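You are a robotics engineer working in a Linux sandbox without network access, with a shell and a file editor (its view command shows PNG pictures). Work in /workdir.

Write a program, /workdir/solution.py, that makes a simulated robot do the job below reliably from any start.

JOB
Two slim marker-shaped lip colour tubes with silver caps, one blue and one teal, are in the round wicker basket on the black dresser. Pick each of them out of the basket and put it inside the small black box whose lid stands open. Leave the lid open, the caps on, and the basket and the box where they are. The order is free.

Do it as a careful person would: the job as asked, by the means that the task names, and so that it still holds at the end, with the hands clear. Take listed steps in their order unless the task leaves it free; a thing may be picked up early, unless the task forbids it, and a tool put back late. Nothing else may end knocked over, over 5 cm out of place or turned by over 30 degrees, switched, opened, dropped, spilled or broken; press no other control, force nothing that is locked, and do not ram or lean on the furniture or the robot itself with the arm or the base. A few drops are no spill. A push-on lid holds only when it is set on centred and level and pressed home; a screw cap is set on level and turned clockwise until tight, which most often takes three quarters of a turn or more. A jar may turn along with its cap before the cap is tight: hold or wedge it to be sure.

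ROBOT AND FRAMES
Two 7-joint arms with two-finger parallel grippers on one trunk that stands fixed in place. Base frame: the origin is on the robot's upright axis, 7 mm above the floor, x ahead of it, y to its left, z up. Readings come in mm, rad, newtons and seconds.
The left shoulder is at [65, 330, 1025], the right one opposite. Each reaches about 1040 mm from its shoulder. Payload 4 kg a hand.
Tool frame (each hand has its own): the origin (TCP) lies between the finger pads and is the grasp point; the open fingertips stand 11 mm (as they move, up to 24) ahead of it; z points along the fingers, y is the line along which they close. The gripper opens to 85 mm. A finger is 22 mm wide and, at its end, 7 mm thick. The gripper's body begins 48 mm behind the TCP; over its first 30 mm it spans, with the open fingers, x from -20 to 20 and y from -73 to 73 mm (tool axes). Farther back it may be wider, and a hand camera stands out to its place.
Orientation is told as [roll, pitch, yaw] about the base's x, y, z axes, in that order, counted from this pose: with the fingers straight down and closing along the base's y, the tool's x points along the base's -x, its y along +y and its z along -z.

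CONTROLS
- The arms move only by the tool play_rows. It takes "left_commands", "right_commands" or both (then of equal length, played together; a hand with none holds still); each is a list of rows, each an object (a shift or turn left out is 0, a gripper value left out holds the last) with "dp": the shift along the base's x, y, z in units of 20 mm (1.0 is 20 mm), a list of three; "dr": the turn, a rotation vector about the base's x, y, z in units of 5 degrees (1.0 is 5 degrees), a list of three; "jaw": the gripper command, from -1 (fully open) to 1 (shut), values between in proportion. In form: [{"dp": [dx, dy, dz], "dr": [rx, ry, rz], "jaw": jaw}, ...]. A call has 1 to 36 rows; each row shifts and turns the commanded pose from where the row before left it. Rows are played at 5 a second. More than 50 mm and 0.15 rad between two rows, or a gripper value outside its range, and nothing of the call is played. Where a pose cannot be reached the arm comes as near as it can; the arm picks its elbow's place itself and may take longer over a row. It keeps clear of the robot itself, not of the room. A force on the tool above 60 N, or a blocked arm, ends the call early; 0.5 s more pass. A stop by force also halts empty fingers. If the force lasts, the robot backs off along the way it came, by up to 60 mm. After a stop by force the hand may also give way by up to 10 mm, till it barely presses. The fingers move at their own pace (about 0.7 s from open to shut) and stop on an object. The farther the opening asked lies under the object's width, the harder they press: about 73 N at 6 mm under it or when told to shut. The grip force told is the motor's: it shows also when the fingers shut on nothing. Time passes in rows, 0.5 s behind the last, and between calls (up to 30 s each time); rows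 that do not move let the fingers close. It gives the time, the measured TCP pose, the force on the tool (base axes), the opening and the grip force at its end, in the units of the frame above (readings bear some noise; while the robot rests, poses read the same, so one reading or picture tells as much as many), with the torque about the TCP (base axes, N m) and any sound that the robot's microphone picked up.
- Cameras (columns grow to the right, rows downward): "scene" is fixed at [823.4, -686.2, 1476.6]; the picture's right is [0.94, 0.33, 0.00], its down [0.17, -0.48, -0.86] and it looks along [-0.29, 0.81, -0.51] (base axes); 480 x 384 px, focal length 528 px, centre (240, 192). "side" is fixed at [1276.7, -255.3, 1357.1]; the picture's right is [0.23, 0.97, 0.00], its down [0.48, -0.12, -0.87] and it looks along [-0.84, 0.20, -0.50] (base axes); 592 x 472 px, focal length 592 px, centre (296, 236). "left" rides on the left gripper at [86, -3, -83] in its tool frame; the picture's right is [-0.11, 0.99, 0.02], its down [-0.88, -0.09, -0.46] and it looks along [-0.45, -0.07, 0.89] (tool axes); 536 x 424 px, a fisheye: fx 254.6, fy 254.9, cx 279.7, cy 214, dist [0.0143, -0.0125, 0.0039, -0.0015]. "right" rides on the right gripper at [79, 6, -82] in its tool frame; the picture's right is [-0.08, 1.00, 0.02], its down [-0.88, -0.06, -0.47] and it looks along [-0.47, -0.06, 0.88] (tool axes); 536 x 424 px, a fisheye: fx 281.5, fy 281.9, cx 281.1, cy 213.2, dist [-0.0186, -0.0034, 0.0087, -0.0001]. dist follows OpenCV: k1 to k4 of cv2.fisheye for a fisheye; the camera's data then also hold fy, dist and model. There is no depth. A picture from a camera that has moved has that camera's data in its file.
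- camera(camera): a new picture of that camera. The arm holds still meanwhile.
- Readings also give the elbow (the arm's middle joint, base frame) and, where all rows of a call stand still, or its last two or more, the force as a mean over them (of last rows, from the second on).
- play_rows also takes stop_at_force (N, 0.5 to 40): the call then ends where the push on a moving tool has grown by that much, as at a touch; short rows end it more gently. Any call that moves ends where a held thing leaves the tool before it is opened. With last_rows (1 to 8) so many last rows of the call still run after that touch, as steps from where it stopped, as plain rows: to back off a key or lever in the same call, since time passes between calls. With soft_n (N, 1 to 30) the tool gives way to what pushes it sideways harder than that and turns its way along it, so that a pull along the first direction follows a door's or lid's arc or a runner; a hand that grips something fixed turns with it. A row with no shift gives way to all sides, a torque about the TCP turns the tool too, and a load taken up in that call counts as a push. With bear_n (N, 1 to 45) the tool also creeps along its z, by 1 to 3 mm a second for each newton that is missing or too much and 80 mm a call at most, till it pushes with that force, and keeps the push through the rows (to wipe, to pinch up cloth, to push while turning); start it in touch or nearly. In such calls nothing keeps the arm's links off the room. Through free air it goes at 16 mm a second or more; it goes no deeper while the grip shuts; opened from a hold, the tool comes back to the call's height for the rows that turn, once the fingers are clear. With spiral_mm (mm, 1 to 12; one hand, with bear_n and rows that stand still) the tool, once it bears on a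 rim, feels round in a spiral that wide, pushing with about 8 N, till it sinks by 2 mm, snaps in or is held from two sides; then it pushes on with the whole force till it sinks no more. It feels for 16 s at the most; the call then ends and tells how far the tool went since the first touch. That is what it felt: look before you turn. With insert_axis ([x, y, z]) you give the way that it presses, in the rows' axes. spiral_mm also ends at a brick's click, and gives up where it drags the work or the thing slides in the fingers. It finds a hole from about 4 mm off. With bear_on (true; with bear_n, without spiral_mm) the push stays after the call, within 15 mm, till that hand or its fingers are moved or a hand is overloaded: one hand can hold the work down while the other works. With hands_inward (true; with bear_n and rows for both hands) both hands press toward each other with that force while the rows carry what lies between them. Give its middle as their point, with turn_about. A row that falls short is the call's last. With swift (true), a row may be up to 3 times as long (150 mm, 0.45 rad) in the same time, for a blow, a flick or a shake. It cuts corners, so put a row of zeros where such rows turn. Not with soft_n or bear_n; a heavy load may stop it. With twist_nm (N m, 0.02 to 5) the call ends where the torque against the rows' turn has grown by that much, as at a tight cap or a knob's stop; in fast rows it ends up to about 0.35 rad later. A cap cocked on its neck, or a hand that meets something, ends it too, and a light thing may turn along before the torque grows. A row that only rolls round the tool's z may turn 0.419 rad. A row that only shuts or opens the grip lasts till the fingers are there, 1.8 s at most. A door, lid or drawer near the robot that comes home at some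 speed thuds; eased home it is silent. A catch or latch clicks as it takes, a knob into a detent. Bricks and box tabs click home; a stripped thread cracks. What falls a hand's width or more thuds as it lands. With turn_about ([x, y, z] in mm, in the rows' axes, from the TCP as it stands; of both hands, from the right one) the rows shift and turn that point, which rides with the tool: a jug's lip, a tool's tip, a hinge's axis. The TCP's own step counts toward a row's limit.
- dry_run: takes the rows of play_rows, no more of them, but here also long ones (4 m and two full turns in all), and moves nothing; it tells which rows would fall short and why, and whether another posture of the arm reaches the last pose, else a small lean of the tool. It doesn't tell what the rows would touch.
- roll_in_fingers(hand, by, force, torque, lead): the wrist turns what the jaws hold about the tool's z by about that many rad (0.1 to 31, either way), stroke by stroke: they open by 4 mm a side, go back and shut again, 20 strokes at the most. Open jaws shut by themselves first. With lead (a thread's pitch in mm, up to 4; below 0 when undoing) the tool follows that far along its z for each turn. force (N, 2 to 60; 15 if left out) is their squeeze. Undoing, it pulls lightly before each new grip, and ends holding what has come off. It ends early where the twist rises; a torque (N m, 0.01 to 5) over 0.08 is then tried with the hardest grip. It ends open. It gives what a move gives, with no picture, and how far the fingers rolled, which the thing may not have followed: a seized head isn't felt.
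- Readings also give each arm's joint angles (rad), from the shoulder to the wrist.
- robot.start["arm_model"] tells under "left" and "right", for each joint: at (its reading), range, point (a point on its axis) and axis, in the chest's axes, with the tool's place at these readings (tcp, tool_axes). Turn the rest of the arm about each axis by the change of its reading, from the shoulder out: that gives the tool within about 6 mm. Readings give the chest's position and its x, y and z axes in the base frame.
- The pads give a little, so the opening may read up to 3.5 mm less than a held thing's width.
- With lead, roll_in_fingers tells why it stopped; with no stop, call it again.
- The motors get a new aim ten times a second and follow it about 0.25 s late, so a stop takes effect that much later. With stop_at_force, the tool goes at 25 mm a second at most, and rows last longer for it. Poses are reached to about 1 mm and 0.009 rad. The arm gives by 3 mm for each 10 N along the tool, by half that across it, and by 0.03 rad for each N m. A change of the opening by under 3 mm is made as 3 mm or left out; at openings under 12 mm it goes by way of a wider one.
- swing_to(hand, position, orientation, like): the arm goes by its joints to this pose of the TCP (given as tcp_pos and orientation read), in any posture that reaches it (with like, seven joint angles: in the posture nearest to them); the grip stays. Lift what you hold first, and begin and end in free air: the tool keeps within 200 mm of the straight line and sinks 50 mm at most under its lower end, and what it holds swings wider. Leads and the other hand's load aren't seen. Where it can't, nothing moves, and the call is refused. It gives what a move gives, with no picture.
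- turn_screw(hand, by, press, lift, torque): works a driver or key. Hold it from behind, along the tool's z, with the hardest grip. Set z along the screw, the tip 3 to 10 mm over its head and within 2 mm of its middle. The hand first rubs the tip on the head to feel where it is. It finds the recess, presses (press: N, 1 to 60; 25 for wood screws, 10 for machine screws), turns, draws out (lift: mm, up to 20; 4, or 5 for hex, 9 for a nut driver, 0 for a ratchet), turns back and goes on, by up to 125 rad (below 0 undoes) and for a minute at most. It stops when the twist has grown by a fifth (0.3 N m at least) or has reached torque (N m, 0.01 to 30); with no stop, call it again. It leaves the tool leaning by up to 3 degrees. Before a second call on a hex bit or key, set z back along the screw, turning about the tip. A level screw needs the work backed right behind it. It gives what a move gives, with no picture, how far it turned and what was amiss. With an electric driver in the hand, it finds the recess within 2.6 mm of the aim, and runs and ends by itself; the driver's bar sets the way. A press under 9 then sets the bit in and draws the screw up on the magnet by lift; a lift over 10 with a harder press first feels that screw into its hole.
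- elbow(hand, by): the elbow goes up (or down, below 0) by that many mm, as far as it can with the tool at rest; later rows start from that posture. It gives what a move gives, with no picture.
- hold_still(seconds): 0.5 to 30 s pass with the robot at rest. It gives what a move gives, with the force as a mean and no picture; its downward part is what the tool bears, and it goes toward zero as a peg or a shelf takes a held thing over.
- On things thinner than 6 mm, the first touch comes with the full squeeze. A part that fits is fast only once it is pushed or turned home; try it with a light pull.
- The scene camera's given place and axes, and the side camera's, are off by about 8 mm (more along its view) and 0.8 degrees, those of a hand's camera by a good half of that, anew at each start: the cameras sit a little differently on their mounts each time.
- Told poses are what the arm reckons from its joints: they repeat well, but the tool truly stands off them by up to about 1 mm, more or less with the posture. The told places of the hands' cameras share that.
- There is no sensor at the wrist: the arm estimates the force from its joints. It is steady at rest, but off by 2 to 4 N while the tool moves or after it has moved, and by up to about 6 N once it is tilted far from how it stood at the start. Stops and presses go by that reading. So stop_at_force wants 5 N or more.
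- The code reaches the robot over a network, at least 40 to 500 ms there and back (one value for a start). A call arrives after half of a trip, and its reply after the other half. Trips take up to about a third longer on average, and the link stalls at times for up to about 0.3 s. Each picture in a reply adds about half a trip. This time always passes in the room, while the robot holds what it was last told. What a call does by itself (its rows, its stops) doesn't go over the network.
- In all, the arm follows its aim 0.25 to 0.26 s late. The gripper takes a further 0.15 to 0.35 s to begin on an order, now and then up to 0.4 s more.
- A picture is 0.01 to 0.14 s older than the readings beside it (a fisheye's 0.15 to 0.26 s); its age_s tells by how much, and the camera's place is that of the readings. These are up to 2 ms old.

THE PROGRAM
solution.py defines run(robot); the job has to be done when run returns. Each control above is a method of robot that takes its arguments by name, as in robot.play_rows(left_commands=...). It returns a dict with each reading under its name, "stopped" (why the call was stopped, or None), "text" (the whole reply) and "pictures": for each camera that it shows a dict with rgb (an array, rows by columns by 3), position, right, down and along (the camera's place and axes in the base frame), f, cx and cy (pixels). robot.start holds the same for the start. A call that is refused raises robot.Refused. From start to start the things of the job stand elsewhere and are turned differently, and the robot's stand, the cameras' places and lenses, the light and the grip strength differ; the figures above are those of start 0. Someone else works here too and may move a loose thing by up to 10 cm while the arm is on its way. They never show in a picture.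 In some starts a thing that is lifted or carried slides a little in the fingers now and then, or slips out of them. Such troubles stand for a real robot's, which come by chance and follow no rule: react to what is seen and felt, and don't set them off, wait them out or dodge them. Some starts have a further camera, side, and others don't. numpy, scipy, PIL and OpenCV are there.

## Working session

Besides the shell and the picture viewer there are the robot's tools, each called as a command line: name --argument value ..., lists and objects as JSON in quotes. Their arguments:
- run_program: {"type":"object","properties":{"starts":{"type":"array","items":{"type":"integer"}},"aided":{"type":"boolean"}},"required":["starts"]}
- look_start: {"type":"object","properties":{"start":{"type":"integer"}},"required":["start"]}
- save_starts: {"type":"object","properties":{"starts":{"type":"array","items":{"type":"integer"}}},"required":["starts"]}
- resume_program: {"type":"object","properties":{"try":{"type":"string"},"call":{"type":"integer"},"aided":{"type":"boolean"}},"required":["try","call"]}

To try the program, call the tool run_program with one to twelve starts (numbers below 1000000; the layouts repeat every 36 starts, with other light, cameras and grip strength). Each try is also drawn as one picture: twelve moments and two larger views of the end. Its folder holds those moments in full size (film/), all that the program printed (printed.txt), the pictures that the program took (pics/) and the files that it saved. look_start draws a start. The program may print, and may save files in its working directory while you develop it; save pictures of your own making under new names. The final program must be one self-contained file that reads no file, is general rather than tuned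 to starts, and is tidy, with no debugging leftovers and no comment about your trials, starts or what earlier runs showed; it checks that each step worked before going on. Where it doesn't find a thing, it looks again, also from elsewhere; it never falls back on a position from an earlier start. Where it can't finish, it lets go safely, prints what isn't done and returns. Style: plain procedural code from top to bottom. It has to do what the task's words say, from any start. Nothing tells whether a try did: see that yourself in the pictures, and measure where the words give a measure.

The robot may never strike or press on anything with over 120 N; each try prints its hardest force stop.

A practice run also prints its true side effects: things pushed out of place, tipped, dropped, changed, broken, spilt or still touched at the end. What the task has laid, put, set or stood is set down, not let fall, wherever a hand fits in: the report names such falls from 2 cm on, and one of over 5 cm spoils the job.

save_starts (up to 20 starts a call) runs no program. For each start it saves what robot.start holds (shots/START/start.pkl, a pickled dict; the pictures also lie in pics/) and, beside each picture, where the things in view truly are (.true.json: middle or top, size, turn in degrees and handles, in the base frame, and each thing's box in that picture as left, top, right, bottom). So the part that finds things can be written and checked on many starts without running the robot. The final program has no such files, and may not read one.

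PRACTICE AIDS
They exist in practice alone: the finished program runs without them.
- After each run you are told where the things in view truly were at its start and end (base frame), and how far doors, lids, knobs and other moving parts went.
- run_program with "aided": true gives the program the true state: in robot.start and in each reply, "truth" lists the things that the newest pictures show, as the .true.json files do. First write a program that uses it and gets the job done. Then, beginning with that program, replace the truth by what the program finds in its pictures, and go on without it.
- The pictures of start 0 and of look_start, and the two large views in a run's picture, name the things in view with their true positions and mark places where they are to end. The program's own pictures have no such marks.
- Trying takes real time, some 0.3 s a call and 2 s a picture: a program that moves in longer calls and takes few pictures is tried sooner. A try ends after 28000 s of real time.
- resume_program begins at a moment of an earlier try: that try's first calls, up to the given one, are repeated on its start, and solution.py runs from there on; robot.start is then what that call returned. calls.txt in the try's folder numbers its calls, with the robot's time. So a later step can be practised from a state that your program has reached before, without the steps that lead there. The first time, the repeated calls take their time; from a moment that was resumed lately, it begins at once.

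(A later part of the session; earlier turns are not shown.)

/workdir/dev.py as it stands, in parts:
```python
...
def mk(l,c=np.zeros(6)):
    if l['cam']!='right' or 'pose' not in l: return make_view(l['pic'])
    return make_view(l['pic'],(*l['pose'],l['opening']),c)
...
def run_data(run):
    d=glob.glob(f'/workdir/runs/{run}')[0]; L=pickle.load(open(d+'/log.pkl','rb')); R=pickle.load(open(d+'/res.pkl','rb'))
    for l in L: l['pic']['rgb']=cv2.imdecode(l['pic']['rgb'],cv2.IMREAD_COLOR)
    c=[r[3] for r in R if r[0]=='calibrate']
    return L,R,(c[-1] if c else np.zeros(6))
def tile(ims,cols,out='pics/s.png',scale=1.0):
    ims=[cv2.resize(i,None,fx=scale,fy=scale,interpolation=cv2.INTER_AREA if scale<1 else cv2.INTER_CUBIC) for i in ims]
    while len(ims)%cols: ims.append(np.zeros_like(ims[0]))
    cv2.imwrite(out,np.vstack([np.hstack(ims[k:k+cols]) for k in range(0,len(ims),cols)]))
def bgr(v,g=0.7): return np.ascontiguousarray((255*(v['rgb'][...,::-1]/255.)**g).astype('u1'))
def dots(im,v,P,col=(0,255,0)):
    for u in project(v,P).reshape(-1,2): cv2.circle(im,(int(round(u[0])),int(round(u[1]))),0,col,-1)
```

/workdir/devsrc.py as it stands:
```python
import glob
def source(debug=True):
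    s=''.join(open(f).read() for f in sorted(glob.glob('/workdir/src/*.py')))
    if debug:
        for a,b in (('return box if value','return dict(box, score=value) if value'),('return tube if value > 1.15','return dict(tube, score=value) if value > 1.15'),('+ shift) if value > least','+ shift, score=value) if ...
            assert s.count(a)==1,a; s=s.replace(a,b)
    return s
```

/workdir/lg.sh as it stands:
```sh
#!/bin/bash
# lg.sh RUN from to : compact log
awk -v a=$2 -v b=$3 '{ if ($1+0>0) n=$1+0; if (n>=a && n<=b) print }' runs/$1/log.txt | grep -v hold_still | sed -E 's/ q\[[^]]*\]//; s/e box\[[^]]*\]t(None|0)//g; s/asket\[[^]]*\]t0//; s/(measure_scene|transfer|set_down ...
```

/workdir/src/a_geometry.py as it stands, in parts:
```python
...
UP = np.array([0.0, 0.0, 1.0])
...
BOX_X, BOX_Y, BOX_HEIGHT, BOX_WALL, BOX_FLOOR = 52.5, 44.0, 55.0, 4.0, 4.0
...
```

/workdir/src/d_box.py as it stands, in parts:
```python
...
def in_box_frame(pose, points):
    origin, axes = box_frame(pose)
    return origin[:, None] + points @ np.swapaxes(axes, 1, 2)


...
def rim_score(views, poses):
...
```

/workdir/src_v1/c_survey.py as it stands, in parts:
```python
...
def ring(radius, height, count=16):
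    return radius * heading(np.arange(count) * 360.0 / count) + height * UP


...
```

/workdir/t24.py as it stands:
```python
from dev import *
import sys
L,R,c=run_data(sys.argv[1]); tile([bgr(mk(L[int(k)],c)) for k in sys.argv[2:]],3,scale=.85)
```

run_program --starts '[109,111,141,133,131]' --aided true

```text
start 109: the program ran to its end; ended at 402 s after 212 calls; force stops 0; side effects: none; picture: runs/011_start109/film.png
truly, at the start (base frame, mm): lip gloss middle [649.0, 220.0, 905.0], turned -40.0 degrees; bangle box top [846.0, 31.0, 868.0], turned -117.0 degrees; lip gloss middle [688.0, 188.0, 905.0], turned -40.0 degrees; pedestal fan head middle [507.0, 426.0, 1171.0], turned to 0.2 degrees (shut 0.0, open -22.0); pedestal fan blades middle [507.0, 432.0, 1172.0], turned to -0.0 degrees (shut 0.0, open 360.0); lip gloss cap middle [649.0, 220.0, 949.0], turned -40.0 degrees; pedestal fan neck middle [491.0, 561.0, 1053.0], turned to 0.0 degrees (shut 0.0, open -75.0); lip gloss cap middle [688.0, 188.0, 949.0], turned -40.0 degrees; wicker basket middle [669.0, 204.0, 912.0], turned -40.0 degrees; pedestal fan speed switch middle [469.0, 527.0, 884.0], slid to 0.0 (shut 0.0, open 60.0)
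truly, at the end (base frame, mm): lip gloss middle [836.0, 9.0, 904.0], turned -77.0 degrees; bangle box top [846.0, 31.0, 868.0], turned -117.0 degrees; lip gloss middle [858.0, 52.0, 904.0], turned -72.0 degrees; lip gloss cap middle [836.0, 9.0, 948.0], turned -77.0 degrees; bangle box lid middle [906.0, 0.0, 960.0], turned to 98.7 degrees (shut 0.0, open 110.0); lip gloss cap middle [858.0, 52.0, 948.0], turned -72.0 degrees; bangle box middle [846.0, 31.0, 891.0], turned -117.0 degrees; talc bottle cap middle [1009.0, 68.0, 985.0], turned -45.0 degrees; talc bottle middle [1009.0, 68.0, 925.0], turned -45.0 degrees; face wash tube middle [968.0, 162.0, 957.0], turned -26.0 degrees; make-up pouch middle [847.0, 206.0, 939.0]; cold cream jar lid middle [1047.0, -52.0, 917.0], turned -33.0 degrees; cold cream jar middle [1047.0, -52.0, 892.0], turned -33.0 degrees; hair serum bottle cap middle [990.0, 231.0, 1036.0], turned -41.0 degrees; perfume bottle cap middle [1102.0, 58.0, 984.0], turned -38.0 degrees; face wash tube cap middle [968.0, 162.0, 874.0], turned -26.0 degrees
truly, parts that move: pedestal fan head turns from 0 (shut) to -22 (open) degrees: 0.2 at the start, 0.2 to 0.2 on the way, 0.2 at the end; pedestal fan blades turns from 0 (shut) to 360 (open) degrees: -0 at the start, -0 to -0 on the way, -0 at the end; pedestal fan neck turns from 0 (shut) to -75 (open) degrees: 0 at the start, 0 to 0 on the way, 0 at the end; pedestal fan speed switch slides from 0 (shut) to 60 (open) mm: 0 at the start, 0 to 0 on the way, 0 at the end; bangle box lid turns from 0 (shut) to 110 (open) degrees: 98.6 at the start, 98.6 to 98.7 on the way, 98.7 at the end; body mist pump slides from 0 (shut) to 5 (open) mm: -0 at the start, -0 to -0 on the way, -0 at the end
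Moving the blue tube failed: test drop
Moving the teal tube failed: test drop
Done: both tubes are inside the box.

start 111: the program ran to its end; ended at 553 s after 277 calls; force stops 0; side effects: none; picture: runs/011_start111/film.png
truly, at the start (base frame, mm): lip gloss middle [703.0, 166.0, 902.0], turned -39.0 degrees; bangle box top [905.0, -70.0, 865.0], turned 58.0 degrees; lip gloss middle [742.0, 135.0, 902.0], turned -39.0 degrees; pedestal fan head middle [562.0, 385.0, 1168.0], turned to 0.2 degrees (shut 0.0, open -22.0); pedestal fan blades middle [562.0, 391.0, 1170.0], turned to -0.0 degrees (shut 0.0, open 360.0); pedestal fan neck middle [556.0, 521.0, 1051.0], turned to 0.0 degrees (shut 0.0, open -75.0); pedestal fan swing knob middle [570.0, 546.0, 1275.0], slid to -0.0 (shut 0.0, open 12.0)
truly, at the end (base frame, mm): lip gloss middle [939.0, -58.0, 901.0], turned -72.0 degrees; bangle box top [905.0, -70.0, 865.0], turned 58.0 degrees; lip gloss middle [893.0, -91.0, 901.0], turned -20.0 degrees; lip gloss cap middle [893.0, -91.0, 946.0], turned -20.0 degrees; bangle box lid middle [847.0, -34.0, 957.0], turned to 99.9 degrees (shut 0.0, open 110.0); lip gloss cap middle [939.0, -58.0, 946.0], turned -72.0 degrees; bangle box middle [905.0, -70.0, 889.0], turned 58.0 degrees; talc bottle cap middle [1035.0, -10.0, 982.0], turned -50.0 degrees; cold cream jar lid middle [1065.0, -132.0, 914.0], turned -38.0 degrees; talc bottle middle [1035.0, -10.0, 923.0], turned -50.0 degrees; cold cream jar middle [1065.0, -132.0, 889.0], turned -38.0 degrees; face wash tube middle [1011.0, 81.0, 954.0], turned -36.0 degrees; lashes box middle [1058.0, -235.0, 891.0], turned -25.0 degrees; make-up pouch middle [922.0, 115.0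, 937.0]; perfume bottle cap middle [1128.0, -27.0, 981.0], turned -42.0 degrees; perfume bottle cap middle [1157.0, -75.0, 977.0], turned -41.0 degrees
truly, parts that move: pedestal fan head turns from 0 (shut) to -22 (open) degrees: 0.2 at the start, 0.2 to 0.2 on the way, 0.2 at the end; pedestal fan blades turns from 0 (shut) to 360 (open) degrees: -0 at the start, -0 to -0 on the way, -0 at the end; pedestal fan neck turns from 0 (shut) to -75 (open) degrees: 0 at the start, 0 to 0 on the way, 0 at the end; pedestal fan swing knob slides from 0 (shut) to 12 (open) mm: -0 at the start, -0 to -0 on the way, -0 at the end; bangle box lid turns from 0 (shut) to 110 (open) degrees: 99.8 at the start, 99.8 to 99.9 on the way, 99.9 at the end; body mist pump slides from 0 (shut) to 5 (open) mm: -0 at the start, -0 to -0 on the way, -0 at the end; pedestal fan speed switch slides from 0 (shut) to 60 (open) mm: 0 at the start, 0 to 0 on the way, 0 at the end; dresser top left drawer slides from 0 (shut) to 340 (open) mm: 0 at the start, 0 to 0 on the way, 0 at the end
Moving the blue tube failed: test drop
Moving the teal tube failed: test drop
Moving the teal tube failed: stopped in row 9 (right hand): the held thing left the tool; the commanded pose is now the measured one
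Done: both tubes are inside the box.

start 141: the program ran to its end; ended at 1839 s after 664 calls; force stops 0; side effects: none; picture: runs/011_start141/film.png
truly, at the start (base frame, mm): lip gloss middle [667.0, 26.0, 908.0], turned -41.0 degrees; bangle box top [863.0, -113.0, 871.0], turned 114.0 degrees; lip gloss middle [705.0, -7.0, 908.0], turned -41.0 degrees; pedestal fan head middle [576.0, 275.0, 1174.0], turned to 0.2 degrees (shut 0.0, open -22.0); pedestal fan blades middle [577.0, 280.0, 1176.0], turned to -0.0 degrees (shut 0.0, open 360.0); pedestal fan neck middle [590.0, 410.0, 1057.0], turned to 0.0 degrees (shut 0.0, open -75.0); lip gloss cap middle [667.0, 26.0, 953.0], turned -41.0 degrees; lip gloss cap middle [705.0, -7.0, 953.0], turned -41.0 degrees
truly, at the end (base frame, mm): lip gloss middle [709.0, -41.0, 882.0], turned -24.0 degrees; bangle box top [865.0, -116.0, 871.0], turned 118.0 degrees; lip gloss middle [738.0, -25.0, 882.0], turned 155.0 degrees; bangle box lid middle [799.0, -152.0, 958.0], turned to 110.0 degrees (shut 0.0, open 110.0); talc bottle cap middle [984.0, -187.0, 988.0], turned -58.0 degrees; bangle box middle [865.0, -116.0, 895.0], turned 118.0 degrees; face wash tube middle [965.0, -94.0, 960.0], turned -30.0 degrees; talc bottle middle [984.0, -187.0, 929.0], turned -58.0 degrees; hair serum bottle cap middle [1018.0, -50.0, 1039.0], turned -34.0 degrees; make-up pouch middle [894.0, 14.0, 942.0]; wicker basket middle [720.0, -27.0, 915.0], turned -60.0 degrees; lip gloss cap middle [720.0, -66.0, 881.0], turned 155.0 degrees; body lotion bottle cap middle [1049.0, -108.0, 981.0], turned -55.0 degrees; face wash tube cap middle [965.0, -94.0, 878.0], turned -30.0 degrees; hair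 serum bottle middle [1018.0, -50.0, 954.0], turned -34.0 degrees; perfume bottle cap middle [1073.0, -218.0, 987.0], turned -51.0 degrees
truly, parts that move: pedestal fan head turns from 0 (shut) to -22 (open) degrees: 0.2 at the start, 0.2 to 0.2 on the way, 0.2 at the end; pedestal fan blades turns from 0 (shut) to 360 (open) degrees: -0 at the start, -0 to -0 on the way, -0 at the end; pedestal fan neck turns from 0 (shut) to -75 (open) degrees: 0 at the start, 0 to 0 on the way, 0 at the end; bangle box lid turns from 0 (shut) to 110 (open) degrees: 110 at the start, 110 to 110 on the way, 110 at the end; body mist pump slides from 0 (shut) to 5 (open) mm: -0 at the start, -0 to -0 on the way, -0 at the end; pedestal fan speed switch slides from 0 (shut) to 60 (open) mm: 0 at the start, 0 to 0 on the way, 0 at the end; dresser top left drawer slides from 0 (shut) to 340 (open) mm: 0 at the start, 0 to 0 on the way, 0 at the end
Moving the blue tube failed: test drop
Moving the blue tube failed: the tube slipped out of the fingers
Moving the teal tube failed: test drop
Moving the teal tube failed: stopped in row 8 (right hand): the force on the tool changed by as much as was asked; the commanded pose now lies on the row's line, as far along as the tool got
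Moving the blue tube failed: the fingers missed the blue tube
Moving the blue tube failed: the fingers missed the blue tube
Moving the teal tube failed: stopped in row 6 (right hand): the force on the tool changed by as much as was asked; the commanded pose now lies on the row's line, as far along as the tool got
Moving the teal tube failed: stopped in row 6 (right hand): the force on the tool changed by as much as was asked; the commanded pose now lies on the row's line, as far along as the tool got
Moving the blue tube failed: stopped in row 5 (right hand): the held thing left the tool; the commanded pose is now the measured one
Moving the blue tube failed: the hand finds no way to bring the blue tube into the box
Moving the blue tube failed: the hand finds no way to bring the blue tube into the box
Moving the blue tube failed: the hand finds no way to bring the blue tube into the box
Moving the teal tube failed: the hand finds no way to bring the teal tube into the box
Moving the teal tube failed: the hand finds no way to bring the teal tube into the box
Moving the blue tube failed: the hand finds no way to bring the blue tube into the box
Moving the blue tube failed: the hand finds no way to bring the blue tube into the box
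Moving the teal tube failed: the hand finds no way to bring the teal tube into the box
Moving the teal tube failed: the hand finds no way to bring the teal tube into the box
Moving the blue tube failed: the hand finds no way to bring the blue tube into the box
Moving the blue tube failed: the hand finds no way to bring the blue tube into the box
Not done: the blue tube was not seen inside the box.
Not done: the teal tube was not seen inside the box.

start 133: the program ran to its end; ended at 1031 s after 489 calls; force stops 0; side effects: lip gloss on the floor; lip gloss/cap on the floor; picture: runs/011_start133/film.png
truly, at the start (base frame, mm): lip gloss middle [676.0, 171.0, 911.0], turned -52.0 degrees; bangle box top [870.0, -98.0, 874.0], turned 130.0 degrees; lip gloss middle [707.0, 132.0, 911.0], turned -52.0 degrees; pedestal fan head middle [539.0, 398.0, 1177.0], turned to 0.2 degrees (shut 0.0, open -22.0); pedestal fan blades middle [539.0, 404.0, 1178.0], turned to -0.0 degrees (shut 0.0, open 360.0); lip gloss cap middle [676.0, 171.0, 956.0], turned -52.0 degrees; pedestal fan neck middle [541.0, 534.0, 1060.0], turned to 0.0 degrees (shut 0.0, open -75.0); lip gloss cap middle [707.0, 132.0, 956.0], turned -52.0 degrees
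truly, at the end (base frame, mm): lip gloss middle [864.0, -72.0, 910.0], turned 164.0 degrees; bangle box top [870.0, -98.0, 874.0], turned 130.0 degrees; lip gloss middle [593.0, -284.0, 9.0], turned -30.0 degrees; bangle box lid middle [813.0, -147.0, 961.0], turned to 110.0 degrees (shut 0.0, open 110.0); lip gloss cap middle [864.0, -72.0, 955.0], turned 164.0 degrees; bangle box middle [870.0, -98.0, 898.0], turned 130.0 degrees; cold cream jar lid middle [1006.0, -151.0, 923.0], turned -41.0 degrees; talc bottle cap middle [985.0, -27.0, 991.0], turned -53.0 degrees; lashes box middle [993.0, -253.0, 900.0], turned -28.0 degrees; cold cream jar middle [1006.0, -151.0, 898.0], turned -41.0 degrees; talc bottle middle [985.0, -27.0, 931.0], turned -53.0 degrees; hair spray can cap middle [1115.0, -192.0, 1015.0], turned -47.0 degrees; perfume bottle cap middle [1076.0, -50.0, 990.0], turned -46.0 degrees; perfume bottle cap middle [1103.0, -100.0, 986.0], turned -44.0 degrees; blusher compact lid middle [1051.0, -293.0, 900.0], turned to -0.0 degrees (shut 0.0, open 110.0); blusher compact middle [1052.0, -293.0, 891.0], turned -55.0 degrees
truly, parts that move: pedestal fan head turns from 0 (shut) to -22 (open) degrees: 0.2 at the start, 0.2 to 0.2 on the way, 0.2 at the end; pedestal fan blades turns from 0 (shut) to 360 (open) degrees: -0 at the start, -0 to -0 on the way, -0 at the end; pedestal fan neck turns from 0 (shut) to -75 (open) degrees: 0 at the start, 0 to 0 on the way, 0 at the end; bangle box lid turns from 0 (shut) to 110 (open) degrees: 110 at the start, 110 to 110 on the way, 110 at the end; body mist pump slides from 0 (shut) to 5 (open) mm: -0 at the start, -0 to -0 on the way, -0 at the end; dresser top left drawer slides from 0 (shut) to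 340 (open) mm: 0 at the start, 0 to 0 on the way, 0 at the end; blusher compact lid turns from 0 (shut) to 110 (open) degrees: -0 at the start, -0 to -0 on the way, -0 at the end; blusher compact lid turns from 0 (shut) to 110 (open) degrees: -0 at the start, -0 to -0 on the way, -0 at the end
Moving the blue tube failed: test drop
Moving the teal tube failed: test drop
Moving the teal tube failed: stopped (right hand): the held thing left the tool; the commanded pose is now the measured one
Not done: the teal tube was not seen inside the box.

start 131: the program ran to its end; ended at 441 s after 224 calls; force stops 0; side effects: none; picture: runs/011_start131/film.png
truly, at the start (base frame, mm): lip gloss middle [734.0, 99.0, 919.0], turned -53.0 degrees; bangle box top [905.0, -83.0, 882.0], turned 65.0 degrees; lip gloss middle [764.0, 59.0, 919.0], turned -53.0 degrees; pedestal fan head middle [581.0, 353.0, 1185.0], turned to 0.2 degrees (shut 0.0, open -22.0); pedestal fan blades middle [582.0, 359.0, 1187.0], turned to -0.0 degrees (shut 0.0, open 360.0); pedestal fan neck middle [580.0, 489.0, 1068.0], turned to 0.0 degrees (shut 0.0, open -75.0); lip gloss cap middle [734.0, 99.0, 964.0], turned -53.0 degrees; lip gloss cap middle [764.0, 59.0, 964.0], turned -53.0 degrees; wicker basket middle [749.0, 79.0, 926.0], turned -53.0 degrees
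truly, at the end (base frame, mm): lip gloss middle [894.0, -114.0, 918.0], turned 179.0 degrees; bangle box top [905.0, -83.0, 882.0], turned 65.0 degrees; lip gloss middle [925.0, -96.0, 918.0], turned -34.0 degrees; lip gloss cap middle [894.0, -114.0, 963.0], turned 179.0 degrees; bangle box lid middle [843.0, -54.0, 974.0], turned to 101.5 degrees (shut 0.0, open 110.0); lip gloss cap middle [925.0, -96.0, 963.0], turned -34.0 degrees; bangle box middle [905.0, -83.0, 906.0], turned 65.0 degrees; talc bottle cap middle [1039.0, -60.0, 999.0], turned -52.0 degrees; face wash tube middle [971.0, -4.0, 971.0], turned -64.0 degrees; talc bottle middle [1039.0, -60.0, 940.0], turned -52.0 degrees; cold cream jar lid middle [1063.0, -183.0, 931.0], turned -40.0 degrees; face wash tube cap middle [971.0, -4.0, 889.0], turned -64.0 degrees; cold cream jar middle [1063.0, -183.0, 906.0], turned -40.0 degrees; perfume bottle cap middle [1131.0, -81.0, 998.0], turned -44.0 degrees; hair serum bottle cap middle [1036.0, 91.0, 1050.0], turned -51.0 degrees; body lotion bottle cap middle [1094.0, 27.0, 992.0], turned -49.0 degrees
truly, parts that move: pedestal fan head turns from 0 (shut) to -22 (open) degrees: 0.2 at the start, 0.2 to 0.2 on the way, 0.2 at the end; pedestal fan blades turns from 0 (shut) to 360 (open) degrees: -0 at the start, -0 to -0 on the way, -0 at the end; pedestal fan neck turns from 0 (shut) to -75 (open) degrees: 0 at the start, 0 to 0 on the way, 0 at the end; bangle box lid turns from 0 (shut) to 110 (open) degrees: 101.4 at the start, 101.4 to 101.5 on the way, 101.5 at the end; body mist pump slides from 0 (shut) to 5 (open) mm: -0 at the start, -0 to -0 on the way, -0 at the end; dresser top left drawer slides from 0 (shut) to 340 (open) mm: 0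 at the start, 0 to 0 on the way, 0 at the end
Moving the blue tube failed: test drop
Moving the teal tube failed: test drop
Done: both tubes are inside the box.
```

```bash
cd /workdir && python3 rep.py 011 | cut -c1-420 | sed -E 's/\| .*//; s/BASKETMOVED\[[^]]*\]//; s/BOXMOVED\[[^]]*\]//'; n=$(grep "left the tool" runs/011_start133/log.txt | tail -1 | cut -d' ' -f1); ./lg.sh 011_start133 $((n-22)) $n | cut -c1-190; grep -E "^($((n-1))|$n) " runs/011_start133/log.txt | grep -o 'q\[[^]]*\]'
```

```text
109(1) noblue@16 T@23[ 1 -30 41] t11/0 T@23[ 1 -30 41] t11/0 box[ 1.1 -3.6 -0.1 0.7] 1.43 tube[ 2. -30.3 40.6] 1.35  
111(3)  noblue@16 noteal@33 T@36[-1 3 0] t90/90 T@36[-1 3 0] t90/90 noteal@40 T@43[-2 3 0] t90/90 T@43[-2 3 0] t90/90 box_seems_moved@47 box[-1.1 2.1 -2.4 1.2] 1.55 tube[-1.9 2.5 -1.3] 1.77 REFUSED swing_to left the tool 
131(23)  T@16[ 18 -10 21] t52/90 T@16[ 18 -10 21] t52/90 T@19[2 0 0] t90/90 T@19[2 0 0] t90/90 T@23[-1 3 -1] t33/33 T@23[-1 3 -1] t33/33 T@26[ 2 0 -3] t83/90 T@26[ 0 -1 1] t31/33 T@26[ 2 0 -3] t83/90 T@26[ 0 -1 1] t31/33 T@36[ 2 0 -2] t90/90 T@36[ 2 0 -2] t90/90 remeasure_box@39 remeasure_box@40 box[ 9.1 -6.6 -0.9 -1.1] 1.34 tube[ 18.3 -10.5 21. ] 1.64  
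133(25)  noblue@16 T@19[-1 0 -2] t28/30 T@19[-1 0 -2] t28/30 noteal@23 T@26[-1 0 -3] t31/33 T@26[ 3 0 -1] t90/90 T@26[-1 0 -3] t31/33 T@26[ 3 0 -1] t90/90 T@36[ 3 0 -1] t90/90 T@36[ 3 0 -1] t90/90 noteal@49 noteal@52 noteal@55 noteal@58 noteal@61 noteal@64 noteal@67 noblue@79 noteal@79 noteal@82 noteal@85 noteal@88 noteal@91 noteal@94 box
141(33)   noblue@16 T@23[ -4 -23 0] t39/0 T@23[ -4 -23 0] t39/0 T@26[2 0 1] t90/90 T@26[2 0 1] t90/90 T@30[ 2 -5 7] t64/76 T@30[ 2 -5 7] t64/76 T@33[
223 493s carry_to/move/glide [862.1 -70.7 1018.8]<az-32 t63> o17.2 g14.5 F[1.40 0.30 -1.10] 
224 PIC#43 photograph gloss[864 -72 910]t0 gloss[882 -82 984]t3 
 = box_seems_moved False (0.0s)
225 496s lower/glide [863.5 -71.2 984.4]<az-32 t63> o17.2 g14.1 F[0.50 1.40 1.20] stopped in row 7 (hand): the force on the tool changed by as much as was asked; the 
 = best_place teal [0 [862.5 -71.0 945.9] <az-32 t63>] (0.0s)
226 498s carry_to/move/glide [862.9 -71.2 1079.0]<az-32 t63> o17.2 g14.5 F[1.80 1.20 0.50] 
227 501s swing_to carry_to/travel/swing [848.4 -55.7 1079.3]<az-31 t60> o17.2 g14.5 F[1.20 2.20 -0.90] 
228 504s swing_to carry_to/travel/swing [830.8 -36.4 1080.0]<az-24 t49> o17.2 g13.9 F[0.90 0.90 -0.40] 
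229 507s swing_to carry_to/travel/swing [808.0 -11.5 1080.3]<az-5 t36> o17.2 g14.6 F[0.20 -0.60 -1.50] 
230 510s swing_to carry_to/travel/swing [792.1 5.4 1080.0]<az9 t35> o17.2 g14.3 F[0.10 1.10 -2.80] 
232 PIC#44 photograph gloss[864 -72 910]t0 gloss[831 11 1064]t101 
 = fit_box {pose=[868.8 -98.5 869.1 130.1] lid=108.5 score=1.74} (0.2s)
 = remeasure_box False (0.2s)
233 514s swing_to carry_to/travel/swing [810.2 -14.0 1079.0]<az-7 t37> o17.2 g14.2 F[0.00 0.50 -0.20] 
234 518s swing_to carry_to/travel/swing [830.9 -35.8 1080.0]<az-24 t50> o17.2 g15.3 F[1.10 1.60 -0.40] 
235 520s swing_to carry_to/travel/swing [848.7 -56.2 1079.7]<az-31 t60> o17.2 g14.4 F[1.30 1.20 0.00] 
236 523s swing_to carry_to/travel/swing [863.0 -71.7 1080.2]<az-32 t63> o17.2 g14.4 F[1.20 2.50 -1.50] 
238 PIC#45 photograph gloss[864 -72 910]t0 gloss[882 -82 1045]t3 
 = box_seems_moved False (0.0s)
239 526s carry_to/move/glide [862.5 -71.2 1018.2]<az-32 t63> o17.2 g14.3 F[0.60 2.30 0.30] 
240 PIC#46 photograph gloss[864 -72 910]t0 gloss[882 -82 984]t3 
 = box_seems_moved False (0.0s)
241 530s lower/glide [863.0 -71.4 985.1]<az-32 t63> o17.2 g14.2 F[1.20 0.30 2.80] stopped in row 7 (hand): the force on the tool changed by as much as was asked; the 
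 = best_place teal [0 [862.5 -71.0 945.9] <az-32 t63>] (0.0s)
242 532s carry_to/move/glide [862.3 -70.8 1079.0]<az-32 t63> o17.2 g14.3 F[2.20 2.20 -2.00] 
243 535s swing_to carry_to/travel/swing [848.2 -55.0 1079.0]<az-32 t60> o17.2 g14.1 F[0.80 1.50 -1.10] 
244 538s swing_to carry_to/travel/swing [830.4 -36.1 1079.5]<az-25 t49> o17.2 g14.2 F[1.50 0.80 -0.20] 
245 541s swing_to carry_to/travel/swing [811.9 -18.2 1076.6]<az-10 t36> o14.7 g0.1 F[-0.50 1.20 -0.90] stopped (hand): the held thing left the tool; the commanded pose is now the measured
q[0.62 1.08 0.03 0.30 0.71 1.31 0.70]
q[0.54 1.11 -0.03 0.09 0.42 1.46 0.28]
```

```bash
cd /workdir && ./lg.sh 011_start141 80 150 | grep -v "swing" | cut -c1-180 | head -48
```

```text
80 PIC#16 photograph gloss[666 2 908]t0 gloss[705 -7 908]t0 
84 PIC#17 photograph gloss[666 2 908]t0 gloss[705 -7 908]t0 
90 PIC#18 photograph gloss[666 2 908]t0 gloss[705 -7 908]t0 
 = fit_basket [687.7 8.4 866.7] (0.0s)
 = fit_tube blue {foot=[668.2 1.97 871.6] axis=[0.00 0.00 1.00] score=2.17} (4.1s)
 = fit_tube teal {foot=[706.7 -7.1 872.0] axis=[0.00 0.00 1.00] score=2.16} (2.0s)
 = best_place blue [5 [864.2 -85.8 960.3] <az-9 t33>] (1.1s)
 = plan_grasp blue [{foot=[-45.3 0.00 77.4] axis=[0.54 0.00 -0.84] slant=33.0 cost=0.01} 40.0 [664.1 1.53 961.2] <az6 t33>] (1.3s)
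94 206s pick/set_opening [634.2 -1.60 1071.7]<az6 t33> o40.0 g0.0 F[-1.10 -0.90 0.80] 
95 210s pick/move/glide [634.0 -1.90 1007.4]<az6 t33> o40.0 g0.1 F[-0.60 1.20 1.00] 
96 PIC#19 pick gloss[666 2 908]t0 gloss[705 -7 908]t0 
 = follow_tube blue {foot=[667.3 1.42 871.6] axis=[0.00 0.00 1.00] score=0.47} (0.0s)
97 214s pick/move/glide [663.2 1.10 961.0]<az6 t33> o40.0 g0.0 F[-0.60 0.80 0.10] 
98 PIC#20 pick gloss[666 2 908]t0 gloss[705 -7 908]t0 
 = follow_tube blue {foot=[667.4 1.81 871.6] axis=[0.00 0.00 1.00] score=0.42} (0.0s)
99 217s pick/set_opening [663.2 1.20 961.1]<az6 t33> o18.4 g18.9 F[-0.50 0.50 0.10] 
 = best_place blue [0 [864.1 -85.8 960.2] <az-9 t33>] (0.5s)
100 220s carry_to/move/glide [663.6 1.60 1095.8]<az6 t33> o15.2 g0.2 F[0.30 0.70 -0.90] stopped in row 9 (hand): the held thing left the tool; the commanded pose is now the
101 222s rise/set_opening [663.6 1.60 1095.6]<az6 t33> o85.2 g0.1 F[0.30 0.60 -1.10] 
104 PIC#21 photograph gloss[685 -11 881]t90 gloss[705 -6 908]t0 
109 PIC#22 photograph gloss[685 -11 881]t90 gloss[705 -6 908]t0 
 = fit_box {pose=[864.1 -114.6 866.7 114.1] lid=108.5 score=1.70} (0.3s)
 = remeasure_box False (0.3s)
 = fit_tube blue {foot=[679.8 -38.2 879.6] axis=[0.58 0.24 0.78] score=1.56} (1.5s)
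 = fit_tube blue {foot=[679.8 -38.2 879.6] axis=[0.58 0.24 0.78] score=1.56} (1.5s)
113 PIC#23 photograph gloss[685 -11 881]t90 gloss[705 -6 908]t0 
117 PIC#24 photograph gloss[685 -11 881]t90 gloss[705 -6 908]t0 
118 255s travel/glide [610.8 -58.9 1171.9]<az56 t28> o85.2 g0.0 F[-0.10 0.50 0.00] 
122 PIC#25 photograph gloss[685 -11 881]t90 gloss[705 -6 908]t0 
 = fit_basket [687.8 10.2 866.7] (0.0s)
 = fit_tube blue {foot=[681.0 -46.9 882.5] axis=[0.16 0.99 0.00] score=1.66} (11.4s)
 = fit_tube teal {foot=[705.7 -6.5 873.1] axis=[0.00 0.00 1.00] score=2.12} (3.7s)
 = fit_tube blue {foot=[681.0 -46.9 882.5] axis=[0.16 0.99 0.00] score=1.66} (10.0s)
 = best_place teal [13 [863.0 -85.6 968.1] <az-9 t36>] (1.2s)
 = plan_grasp teal [{foot=[-52.8 0.00 82.0] axis=[0.59 0.00 -0.81] slant=36.0 cost=0.45} 40.0 [700.5 -8.2 970.5] <az18 t36>] (1.4s)
123 288s pick/travel/glide [513.5 -67.6 1171.9]<az22 t55> o85.2 g0.1 F[-1.10 0.20 -0.70] 
127 303s pick/set_opening [669.4 -18.2 1072.0]<az18 t36> o40.4 g0.0 F[-0.20 -0.30 0.30] 
128 306s pick/move/glide [669.9 -18.4 1014.7]<az18 t36> o40.4 g0.2 F[-1.00 0.30 0.40] 
129 PIC#26 pick gloss[685 -11 881]t90 gloss[705 -6 908]t0 
 = follow_tube teal {foot=[705.5 -6.5 873.1] axis=[0.00 0.00 1.00] score=0.52} (0.0s)
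130 310s pick/move/glide [700.7 -7.7 970.1]<az18 t36> o40.4 g0.0 F[-2.10 0.70 -0.60] 
131 PIC#27 pick gloss[685 -11 881]t90 gloss[705 -6 908]t0 
 = follow_tube teal {foot=[706.3 -6.2 873.1] axis=[0.00 0.00 1.00] score=0.54} (0.0s)
132 313s pick/set_opening [700.7 -7.7 970.3]<az18 t36> o17.6 g13.2 F[-2.00 0.80 -0.60] 
133 315s glide [701.1 -7.4 1018.2]<az19 t52> o17.6 g13.2 F[-0.80 1.30 -0.80] 
134 316s set_opening [701.3 -7.5 1018.0]<az19 t52> o30.0 g0.1 F[-0.80 1.30 -0.50] 
135 318s glide [700.1 -7.8 1087.8]<az19 t52> o30.0 g0.0 F[0.90 1.20 -1.20] 
136 319s set_opening [700.0 -7.9 1087.5]<az19 t52> o15.2 g0.2 F[0.90 1.10 -1.30] 
```

```bash
cd /workdir && ./lg.sh 011_start133 128 178 | grep -v "swing" | grep -vE "fit_box|remeasure_box F|seems_moved F" | cut -c1-170 | head -42
```

```text
131 PIC#25 photograph gloss[648 171 910]t33 gloss[700 137 884]t90 
 = fit_basket [691.9 150.7 869.1] (0.0s)
 = fit_tube blue {foot=[664.4 176.9 876.6] axis=[-0.49 -0.17 0.85] score=2.10} (6.1s)
 = fit_tube teal {foot=[739.0 135.5 883.0] axis=[-1.00 0.04 0.00] score=1.86} (6.1s)
 = fit_tube blue {foot=[664.4 176.9 876.6] axis=[-0.49 -0.17 0.85] score=2.10} (10.8s)
 = fit_tube teal {foot=[739.0 135.5 883.0] axis=[-1.00 0.04 0.00] score=1.86} (9.8s)
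 = best_place blue [18 [850.0 -77.0 971.0] <az22 t27>] (0.9s)
 = plan_grasp blue [{foot=[-29.8 0.00 94.6] axis=[0.45 0.00 -0.89] slant=27.0 cost=2.89} 29.0 [630.5 155.8 967.4] <az80 t16>] (3.4s)
139 309s pick/set_opening [628.5 141.8 1074.0]<az69 t21> o29.2 g0.1 F[-0.50 0.30 -1.60] 
140 312s pick/move/glide [627.4 140.8 1021.0]<az76 t18> o29.2 g0.1 F[-0.20 1.00 -0.10] 
141 PIC#26 pick gloss[648 171 910]t33 gloss[700 137 884]t90 
 = follow_tube blue {foot=[664.0 176.2 876.6] axis=[-0.49 -0.17 0.85] score=0.79} (0.0s)
142 316s pick/move/glide [629.7 155.6 967.2]<az79 t16> o29.2 g0.1 F[0.10 0.00 -1.20] 
143 PIC#27 pick gloss[648 171 910]t33 gloss[700 137 884]t90 
 = follow_tube blue {foot=[663.9 176.8 876.6] axis=[-0.49 -0.17 0.85] score=0.67} (0.0s)
144 318s pick/set_opening [629.8 155.5 967.2]<az79 t16> o17.9 g23.8 F[0.20 0.00 -1.20] 
 = best_place blue [0 [849.4 -75.4 970.8] <az16 t27>] (0.4s)
145 321s carry_to/move/glide [621.2 148.4 1092.0]<az67 t22> o17.9 g23.8 F[-1.50 0.70 -1.90] 
152 PIC#28 photograph gloss[816 10 1041]t6 gloss[700 137 884]t90 
153 338s carry_to/move/glide [838.9 -79.2 1095.5]<az16 t34> o17.9 g23.1 F[-0.30 -1.00 -1.70] 
154 PIC#29 photograph gloss[860 -73 1037]t5 gloss[700 137 884]t90 
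155 340s carry_to/move/glide [843.4 -76.8 1042.0]<az16 t31> o17.9 g23.3 F[0.10 1.20 -0.50] 
156 PIC#30 photograph gloss[861 -72 983]t2 gloss[700 137 884]t90 
157 344s lower/glide [848.9 -76.3 984.5]<az15 t27> o17.9 g23.0 F[0.40 0.90 -0.70] 
158 347s lower/glide [850.3 -75.8 970.7]<az17 t27> o17.9 g22.6 F[-0.10 0.30 -0.60] stopped in row 11 (hand): the force on the tool changed by as much as was asked; the
159 348s set_opening [850.3 -75.9 970.6]<az17 t27> o29.2 g0.0 F[-0.10 0.20 -1.00] 
160 350s rise/glide [850.0 -74.9 1015.3]<az16 t29> o29.2 g0.1 F[0.70 1.70 -1.30] 
161 352s rise/glide [850.1 -75.7 1074.1]<az17 t34> o29.2 g0.1 F[-1.30 2.40 -1.70] 
162 354s rise/set_opening [850.2 -75.7 1073.6]<az17 t34> o85.1 g0.1 F[-1.40 2.40 -1.70] 
166 PIC#31 photograph gloss[864 -72 910]t0 gloss[700 137 884]t90 
171 PIC#32 photograph gloss[864 -72 910]t0 gloss[700 137 884]t90 
 = follow_tube blue {foot=[863.2 -72.9 873.1] axis=[-0.00 0.00 1.00] score=0.95} (0.1s)
175 PIC#33 photograph gloss[864 -72 910]t0 gloss[700 137 884]t90 
```

```bash
cd /workdir && ./lg.sh 011_start133 180 215 | grep -v "swing" | grep -vE "fit_box|remeasure_box F|seems_moved F" | cut -c1-170 | tail -n +3 | head -26; python3 t24.py 011_start133 37 38 40
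```

```text
 = fit_tube teal {foot=[739.3 135.4 882.6] axis=[-1.00 0.04 0.00] score=1.84} (5.9s)
 = fit_tube teal {foot=[739.3 135.4 882.6] axis=[-1.00 0.04 0.00] score=1.84} (6.1s)
 = best_place teal [10 [865.5 -77.3 945.5] <az-38 t63>] (3.0s)
 = plan_grasp teal [{foot=[55.7 0.00 50.1] axis=[-0.89 0.00 -0.45] slant=-63.0 cost=1.35} 29.0 [666.9 139.3 902.0] <az-7 t27>] (3.6s)
190 421s pick/set_opening [641.3 141.3 1074.0]<az-5 t28> o28.8 g0.0 F[-0.30 0.60 -2.60] 
191 428s pick/move/glide [642.2 142.6 950.2]<az-6 t27> o28.8 g0.1 F[-1.80 0.70 -0.30] 
192 PIC#36 pick gloss[864 -72 910]t0 gloss[700 137 884]t90 
 = follow_tube teal {foot=[733.6 135.9 882.6] axis=[-1.00 0.04 0.00] score=1.00} (0.0s)
193 431s pick/move/glide [660.7 139.6 908.3]<az-8 t27> o28.8 g0.0 F[0.60 2.10 -0.80] 
194 PIC#37 pick gloss[864 -72 910]t0 gloss[700 128 892]t95 asket[683 148 926]t7 
 = follow_tube teal {foot=[733.4 129.9 882.6] axis=[-1.00 0.04 0.00] score=0.41} (0.0s)
195 434s pick/glide [661.0 140.8 906.5]<az-8 t27> o28.8 g0.0 F[1.20 1.60 0.20] stopped in row 6 (hand): the force on the tool changed by as much as was asked; the 
196 435s pick/glide [661.2 139.3 910.0]<az-8 t27> o28.8 g0.2 F[0.70 1.70 -0.60] 
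197 437s pick/set_opening [661.0 139.3 909.9]<az-8 t27> o17.2 g15.4 F[0.30 0.80 1.40] 
 = best_place teal [0 [862.5 -71.0 945.9] <az-32 t63>] (0.0s)
198 440s carry_to/move/glide [659.2 139.3 1075.3]<az-3 t30> o17.2 g15.1 F[0.20 -0.10 -0.80] 
199 443s carry_to/move/glide [791.5 4.4 1080.2]<az10 t35> o17.2 g15.3 F[-0.60 0.60 -0.80] 
200 PIC#38 photograph gloss[864 -72 910]t0 gloss[830 10 1065]t101 
206 PIC#39 photograph gloss[864 -72 910]t0 gloss[882 -82 1045]t4 
207 458s carry_to/move/glide [861.9 -70.3 1019.1]<az-32 t63> o17.2 g15.0 F[0.10 1.70 1.20] 
208 PIC#40 photograph gloss[864 -72 910]t0 gloss[882 -81 984]t3 
209 462s lower/glide [863.0 -71.3 984.2]<az-32 t63> o17.2 g14.3 F[0.30 1.10 1.50] stopped in row 8 (hand): the force on the tool changed by as much as was asked; the 
 = best_place teal [0 [862.5 -71.0 945.9] <az-32 t63>] (0.0s)
210 464s carry_to/move/glide [862.8 -71.5 1078.8]<az-32 t63> o17.2 g14.9 F[1.10 1.20 1.30] 
```

View /workdir/pics/s.png

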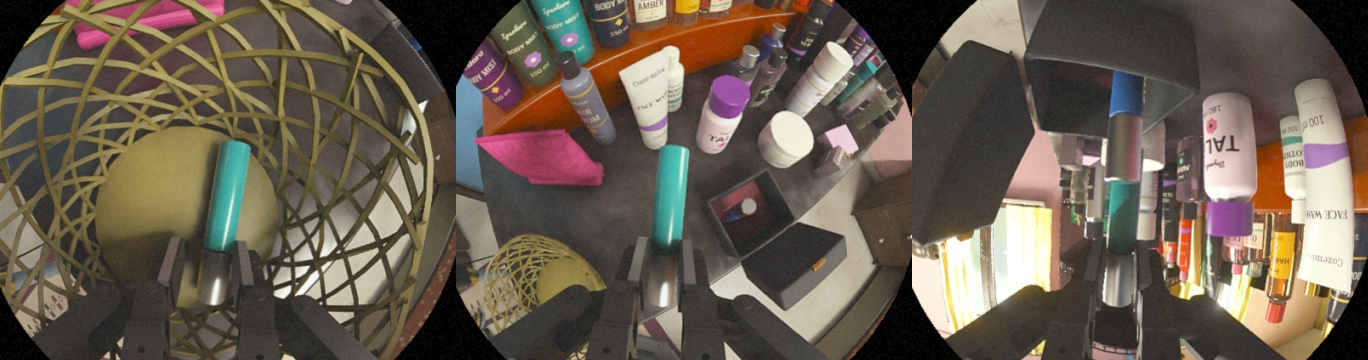

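```bash
cd /workdir && ./lg.sh 011_start141 150 400 | grep -E "plan_grasp|PIC.* pick|stopped|follow_tube|pick/move" | grep -vE "follow_tube" | sed -E 's/stopped in row [0-9]+ \(hand\): the (.{12}).*/STOP \1/; s/\{foot=[^s]*s=[^s]*//' | cut -c1-150 | head -44
```

```text
 = plan_grasp teal [slant=-69.0 cost=4.4} 29.0 [692.9 -30.2 909.4] <az81 t21>] (1.4s)
167 412s pick/move/glide [689.8 -49.4 960.0]<az81 t21> o28.8 g0.0 F[0.40 0.40 2.80] 
168 PIC#33 pick gloss[670 -14 881]t90 gloss[706 -24 890]t76 
169 416s pick/move/glide [694.4 -34.3 921.5]<az80 t21> o28.8 g0.1 F[-0.20 0.20 3.0] STOP force on the
 = plan_grasp blue [slant=-51.0 cost=1.35} 29.0 [678.8 -55.3 933.3] <az121 t7>] (3.9s)
203 510s pick/move/glide [682.7 -61.9 987.7]<az107 t8> o28.8 g0.1 F[0.30 -0.30 1.80] 
204 PIC#39 pick gloss[685 -30 881]t90 gloss[718 -49 889]t77 
205 514s pick/move/glide [677.4 -55.6 932.7]<az120 t7> o28.8 g0.0 F[0.10 -0.50 1.50] 
206 PIC#40 pick gloss[685 -30 881]t90 gloss[718 -49 889]t77 
 = plan_grasp blue [slant=57.0 cost=1.35} 29.0 [681.5 -54.6 930.5] <az178 t3>] (3.3s)
239 619s pick/move/glide [684.3 -55.4 985.7]<az68 t2> o28.8 g0.0 F[-0.20 0.10 0.50] 
240 PIC#46 pick gloss[687 -31 881]t90 gloss[724 -46 889]t78 
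241 623s pick/move/glide [682.8 -50.2 930.3]<az175 t3> o28.8 g0.0 F[-0.40 0.10 1.60] 
242 PIC#47 pick gloss[687 -31 881]t90 gloss[724 -46 889]t78 
 = plan_grasp teal [slant=-57.0 cost=4.4} 29.0 [706.8 -55.9 910.4] <az39 t26>] (1.5s)
276 713s pick/move/glide [687.6 -71.4 960.0]<az39 t26> o28.4 g0.0 F[-0.10 0.50 1.10] 
277 PIC#53 pick gloss[687 -33 881]t90 gloss[724 -48 888]t78 
278 716s pick/move/glide [703.2 -58.3 933.2]<az40 t27> o28.4 g0.1 F[-0.30 0.30 2.00] STOP force on the
 = plan_grasp teal [slant=-57.0 cost=4.4} 29.0 [715.8 -56.2 910.2] <az36 t26>] (1.7s)
310 804s pick/move/glide [696.3 -70.4 960.8]<az36 t26> o29.2 g0.1 F[-1.40 1.10 1.90] 
311 PIC#59 pick gloss[697 -32 881]t90 gloss[734 -47 888]t78 
312 808s pick/move/glide [715.2 -57.0 933.6]<az36 t27> o29.2 g0.1 F[0.70 1.10 2.30] STOP force on the
 = plan_grasp blue [slant=99.0 cost=1.91} 29.0 [723.9 5.7 900.2] <az54 t9>] (3.1s)
343 903s pick/move/glide [718.0 -1.80 954.9]<az50 t10> o28.8 g0.0 F[-0.50 -0.70 1.00] 
344 PIC#65 pick gloss[701 -41 881]t90 gloss[740 -53 888]t78 
345 907s pick/move/glide [723.8 5.9 906.4]<az55 t9> o28.8 g0.1 F[-1.10 0.50 1.70] 
346 PIC#66 pick gloss[701 -41 881]t90 gloss[740 -53 888]t78 
349 914s carry_to/move/glide [720.7 5.1 985.5]<az41 t15> o15.6 g0.1 F[-0.10 1.40 1.20] STOP held thing l
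```

```bash
cd /workdir && ./lg.sh 011_start141 150 240 | grep -E "= fit_tube|fit_basket" | cut -c1-110 | sed -n '4,24p'; python3 t24.py 011_start141 31 33 40
```

```text
 = fit_tube blue {foot=[673.4 17.0 877.8] axis=[-0.08 -0.82 0.56] score=1.55} (6.1s)
 = fit_tube teal {foot=[741.4 -5.9 879.8] axis=[-0.92 -0.33 0.20] score=1.89} (4.0s)
 = fit_basket [706.0 -15.9 866.7] (0.0s)
 = fit_tube blue {foot=[698.1 -7.9 875.0] axis=[-0.35 -0.74 0.57] score=1.67} (4.0s)
 = fit_tube teal {foot=[761.1 -43.3 883.8] axis=[-0.99 -0.17 0.00] score=1.63} (3.9s)
 = fit_tube blue {foot=[698.1 -7.9 875.0] axis=[-0.35 -0.74 0.57] score=1.67} (4.0s)
 = fit_tube teal {foot=[761.1 -43.3 883.8] axis=[-0.99 -0.17 0.00] score=1.63} (4.0s)
 = fit_basket [706.2 -16.3 866.7] (0.0s)
 = fit_tube blue {foot=[700.8 -7.8 873.1] axis=[-0.33 -0.76 0.56] score=1.65} (3.9s)
 = fit_tube teal {foot=[763.2 -37.0 882.3] axis=[-0.96 -0.24 0.14] score=1.86} (3.9s)
 = fit_tube blue {foot=[700.8 -7.9 873.2] axis=[-0.33 -0.76 0.56] score=1.64} (3.9s)
 = fit_tube teal {foot=[763.2 -37.0 882.2] axis=[-0.96 -0.24 0.14] score=1.86} (3.8s)
```

View /workdir/pics/s.png

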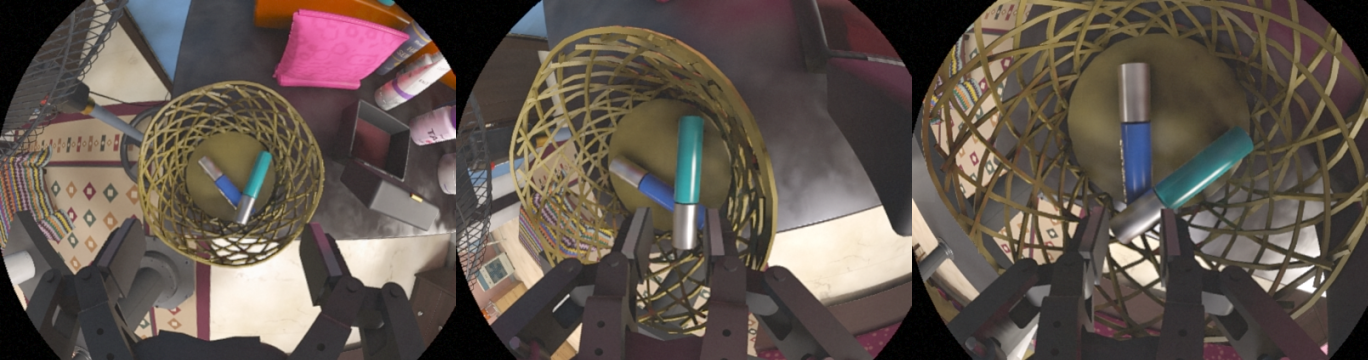

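```bash
cd /workdir && cat > /tmp/t.py <<'E'
import sys; sys.path.insert(0,'/workdir')
from dev import *
L,R,c=run_data('011_start131'); F=[(r[1],r[3]) for r in R if r[0]=='fit_box']; B=F[1][1]['pose']; ims=[]
for n,b in F[2:]:
    v=mk(L[n-1],c); print(n,L[n-1]['tag'][-30:],b and (b['pose']-B,round(b['score'],2),rim_score([v],np.array([b['pose'],B]))))
    if n in(39,40,41):
        im=bgr(v); dots(im,v,in_box_frame(b['pose'][None],ring(1, 0, 80).clip(-0.7, 0.7) / 0.7 * (BOX_X-2, BOX_Y-2, 0)+55*UP)[0]); ims.append(im)
tile(ims[:2],2)
E
python3 /tmp/t.py
```

```text
16 ox/view_box/look_at/photograph (array([ 0.05, -0.45,  0.  ,  0.33]), np.float64(1.68), array([0.7 , 0.67]))
23 ox/view_box/look_at/photograph (array([ 0.02, -0.03,  0.  , -0.04]), np.float64(1.7), array([0.68, 0.68]))
29 r/set_down/set_down/photograph (array([ 1.11, -0.73,  0.  ,  0.42]), np.float64(1.59), array([0.57, 0.47]))
33 ox/view_box/look_at/photograph (array([ 0.35, -0.08,  0.  ,  0.23]), np.float64(1.56), array([0.54, 0.53]))
39 r/set_down/set_down/photograph (array([ 8.46, -4.33,  0.  ,  1.55]), np.float64(1.34), array([0.39, 0.31]))
40 r/set_down/set_down/photograph (array([ 0.19, -0.34,  0.  ,  1.07]), np.float64(1.64), array([0.65, 0.51]))
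41 r/set_down/set_down/photograph (array([ 1.2 , -1.45,  0.  ,  0.43]), np.float64(1.47), array([0.48, 0.33]))
45 ox/view_box/look_at/photograph (array([ 0.24,  0.25,  0.  , -0.11]), np.float64(1.5), array([0.49, 0.49]))
```

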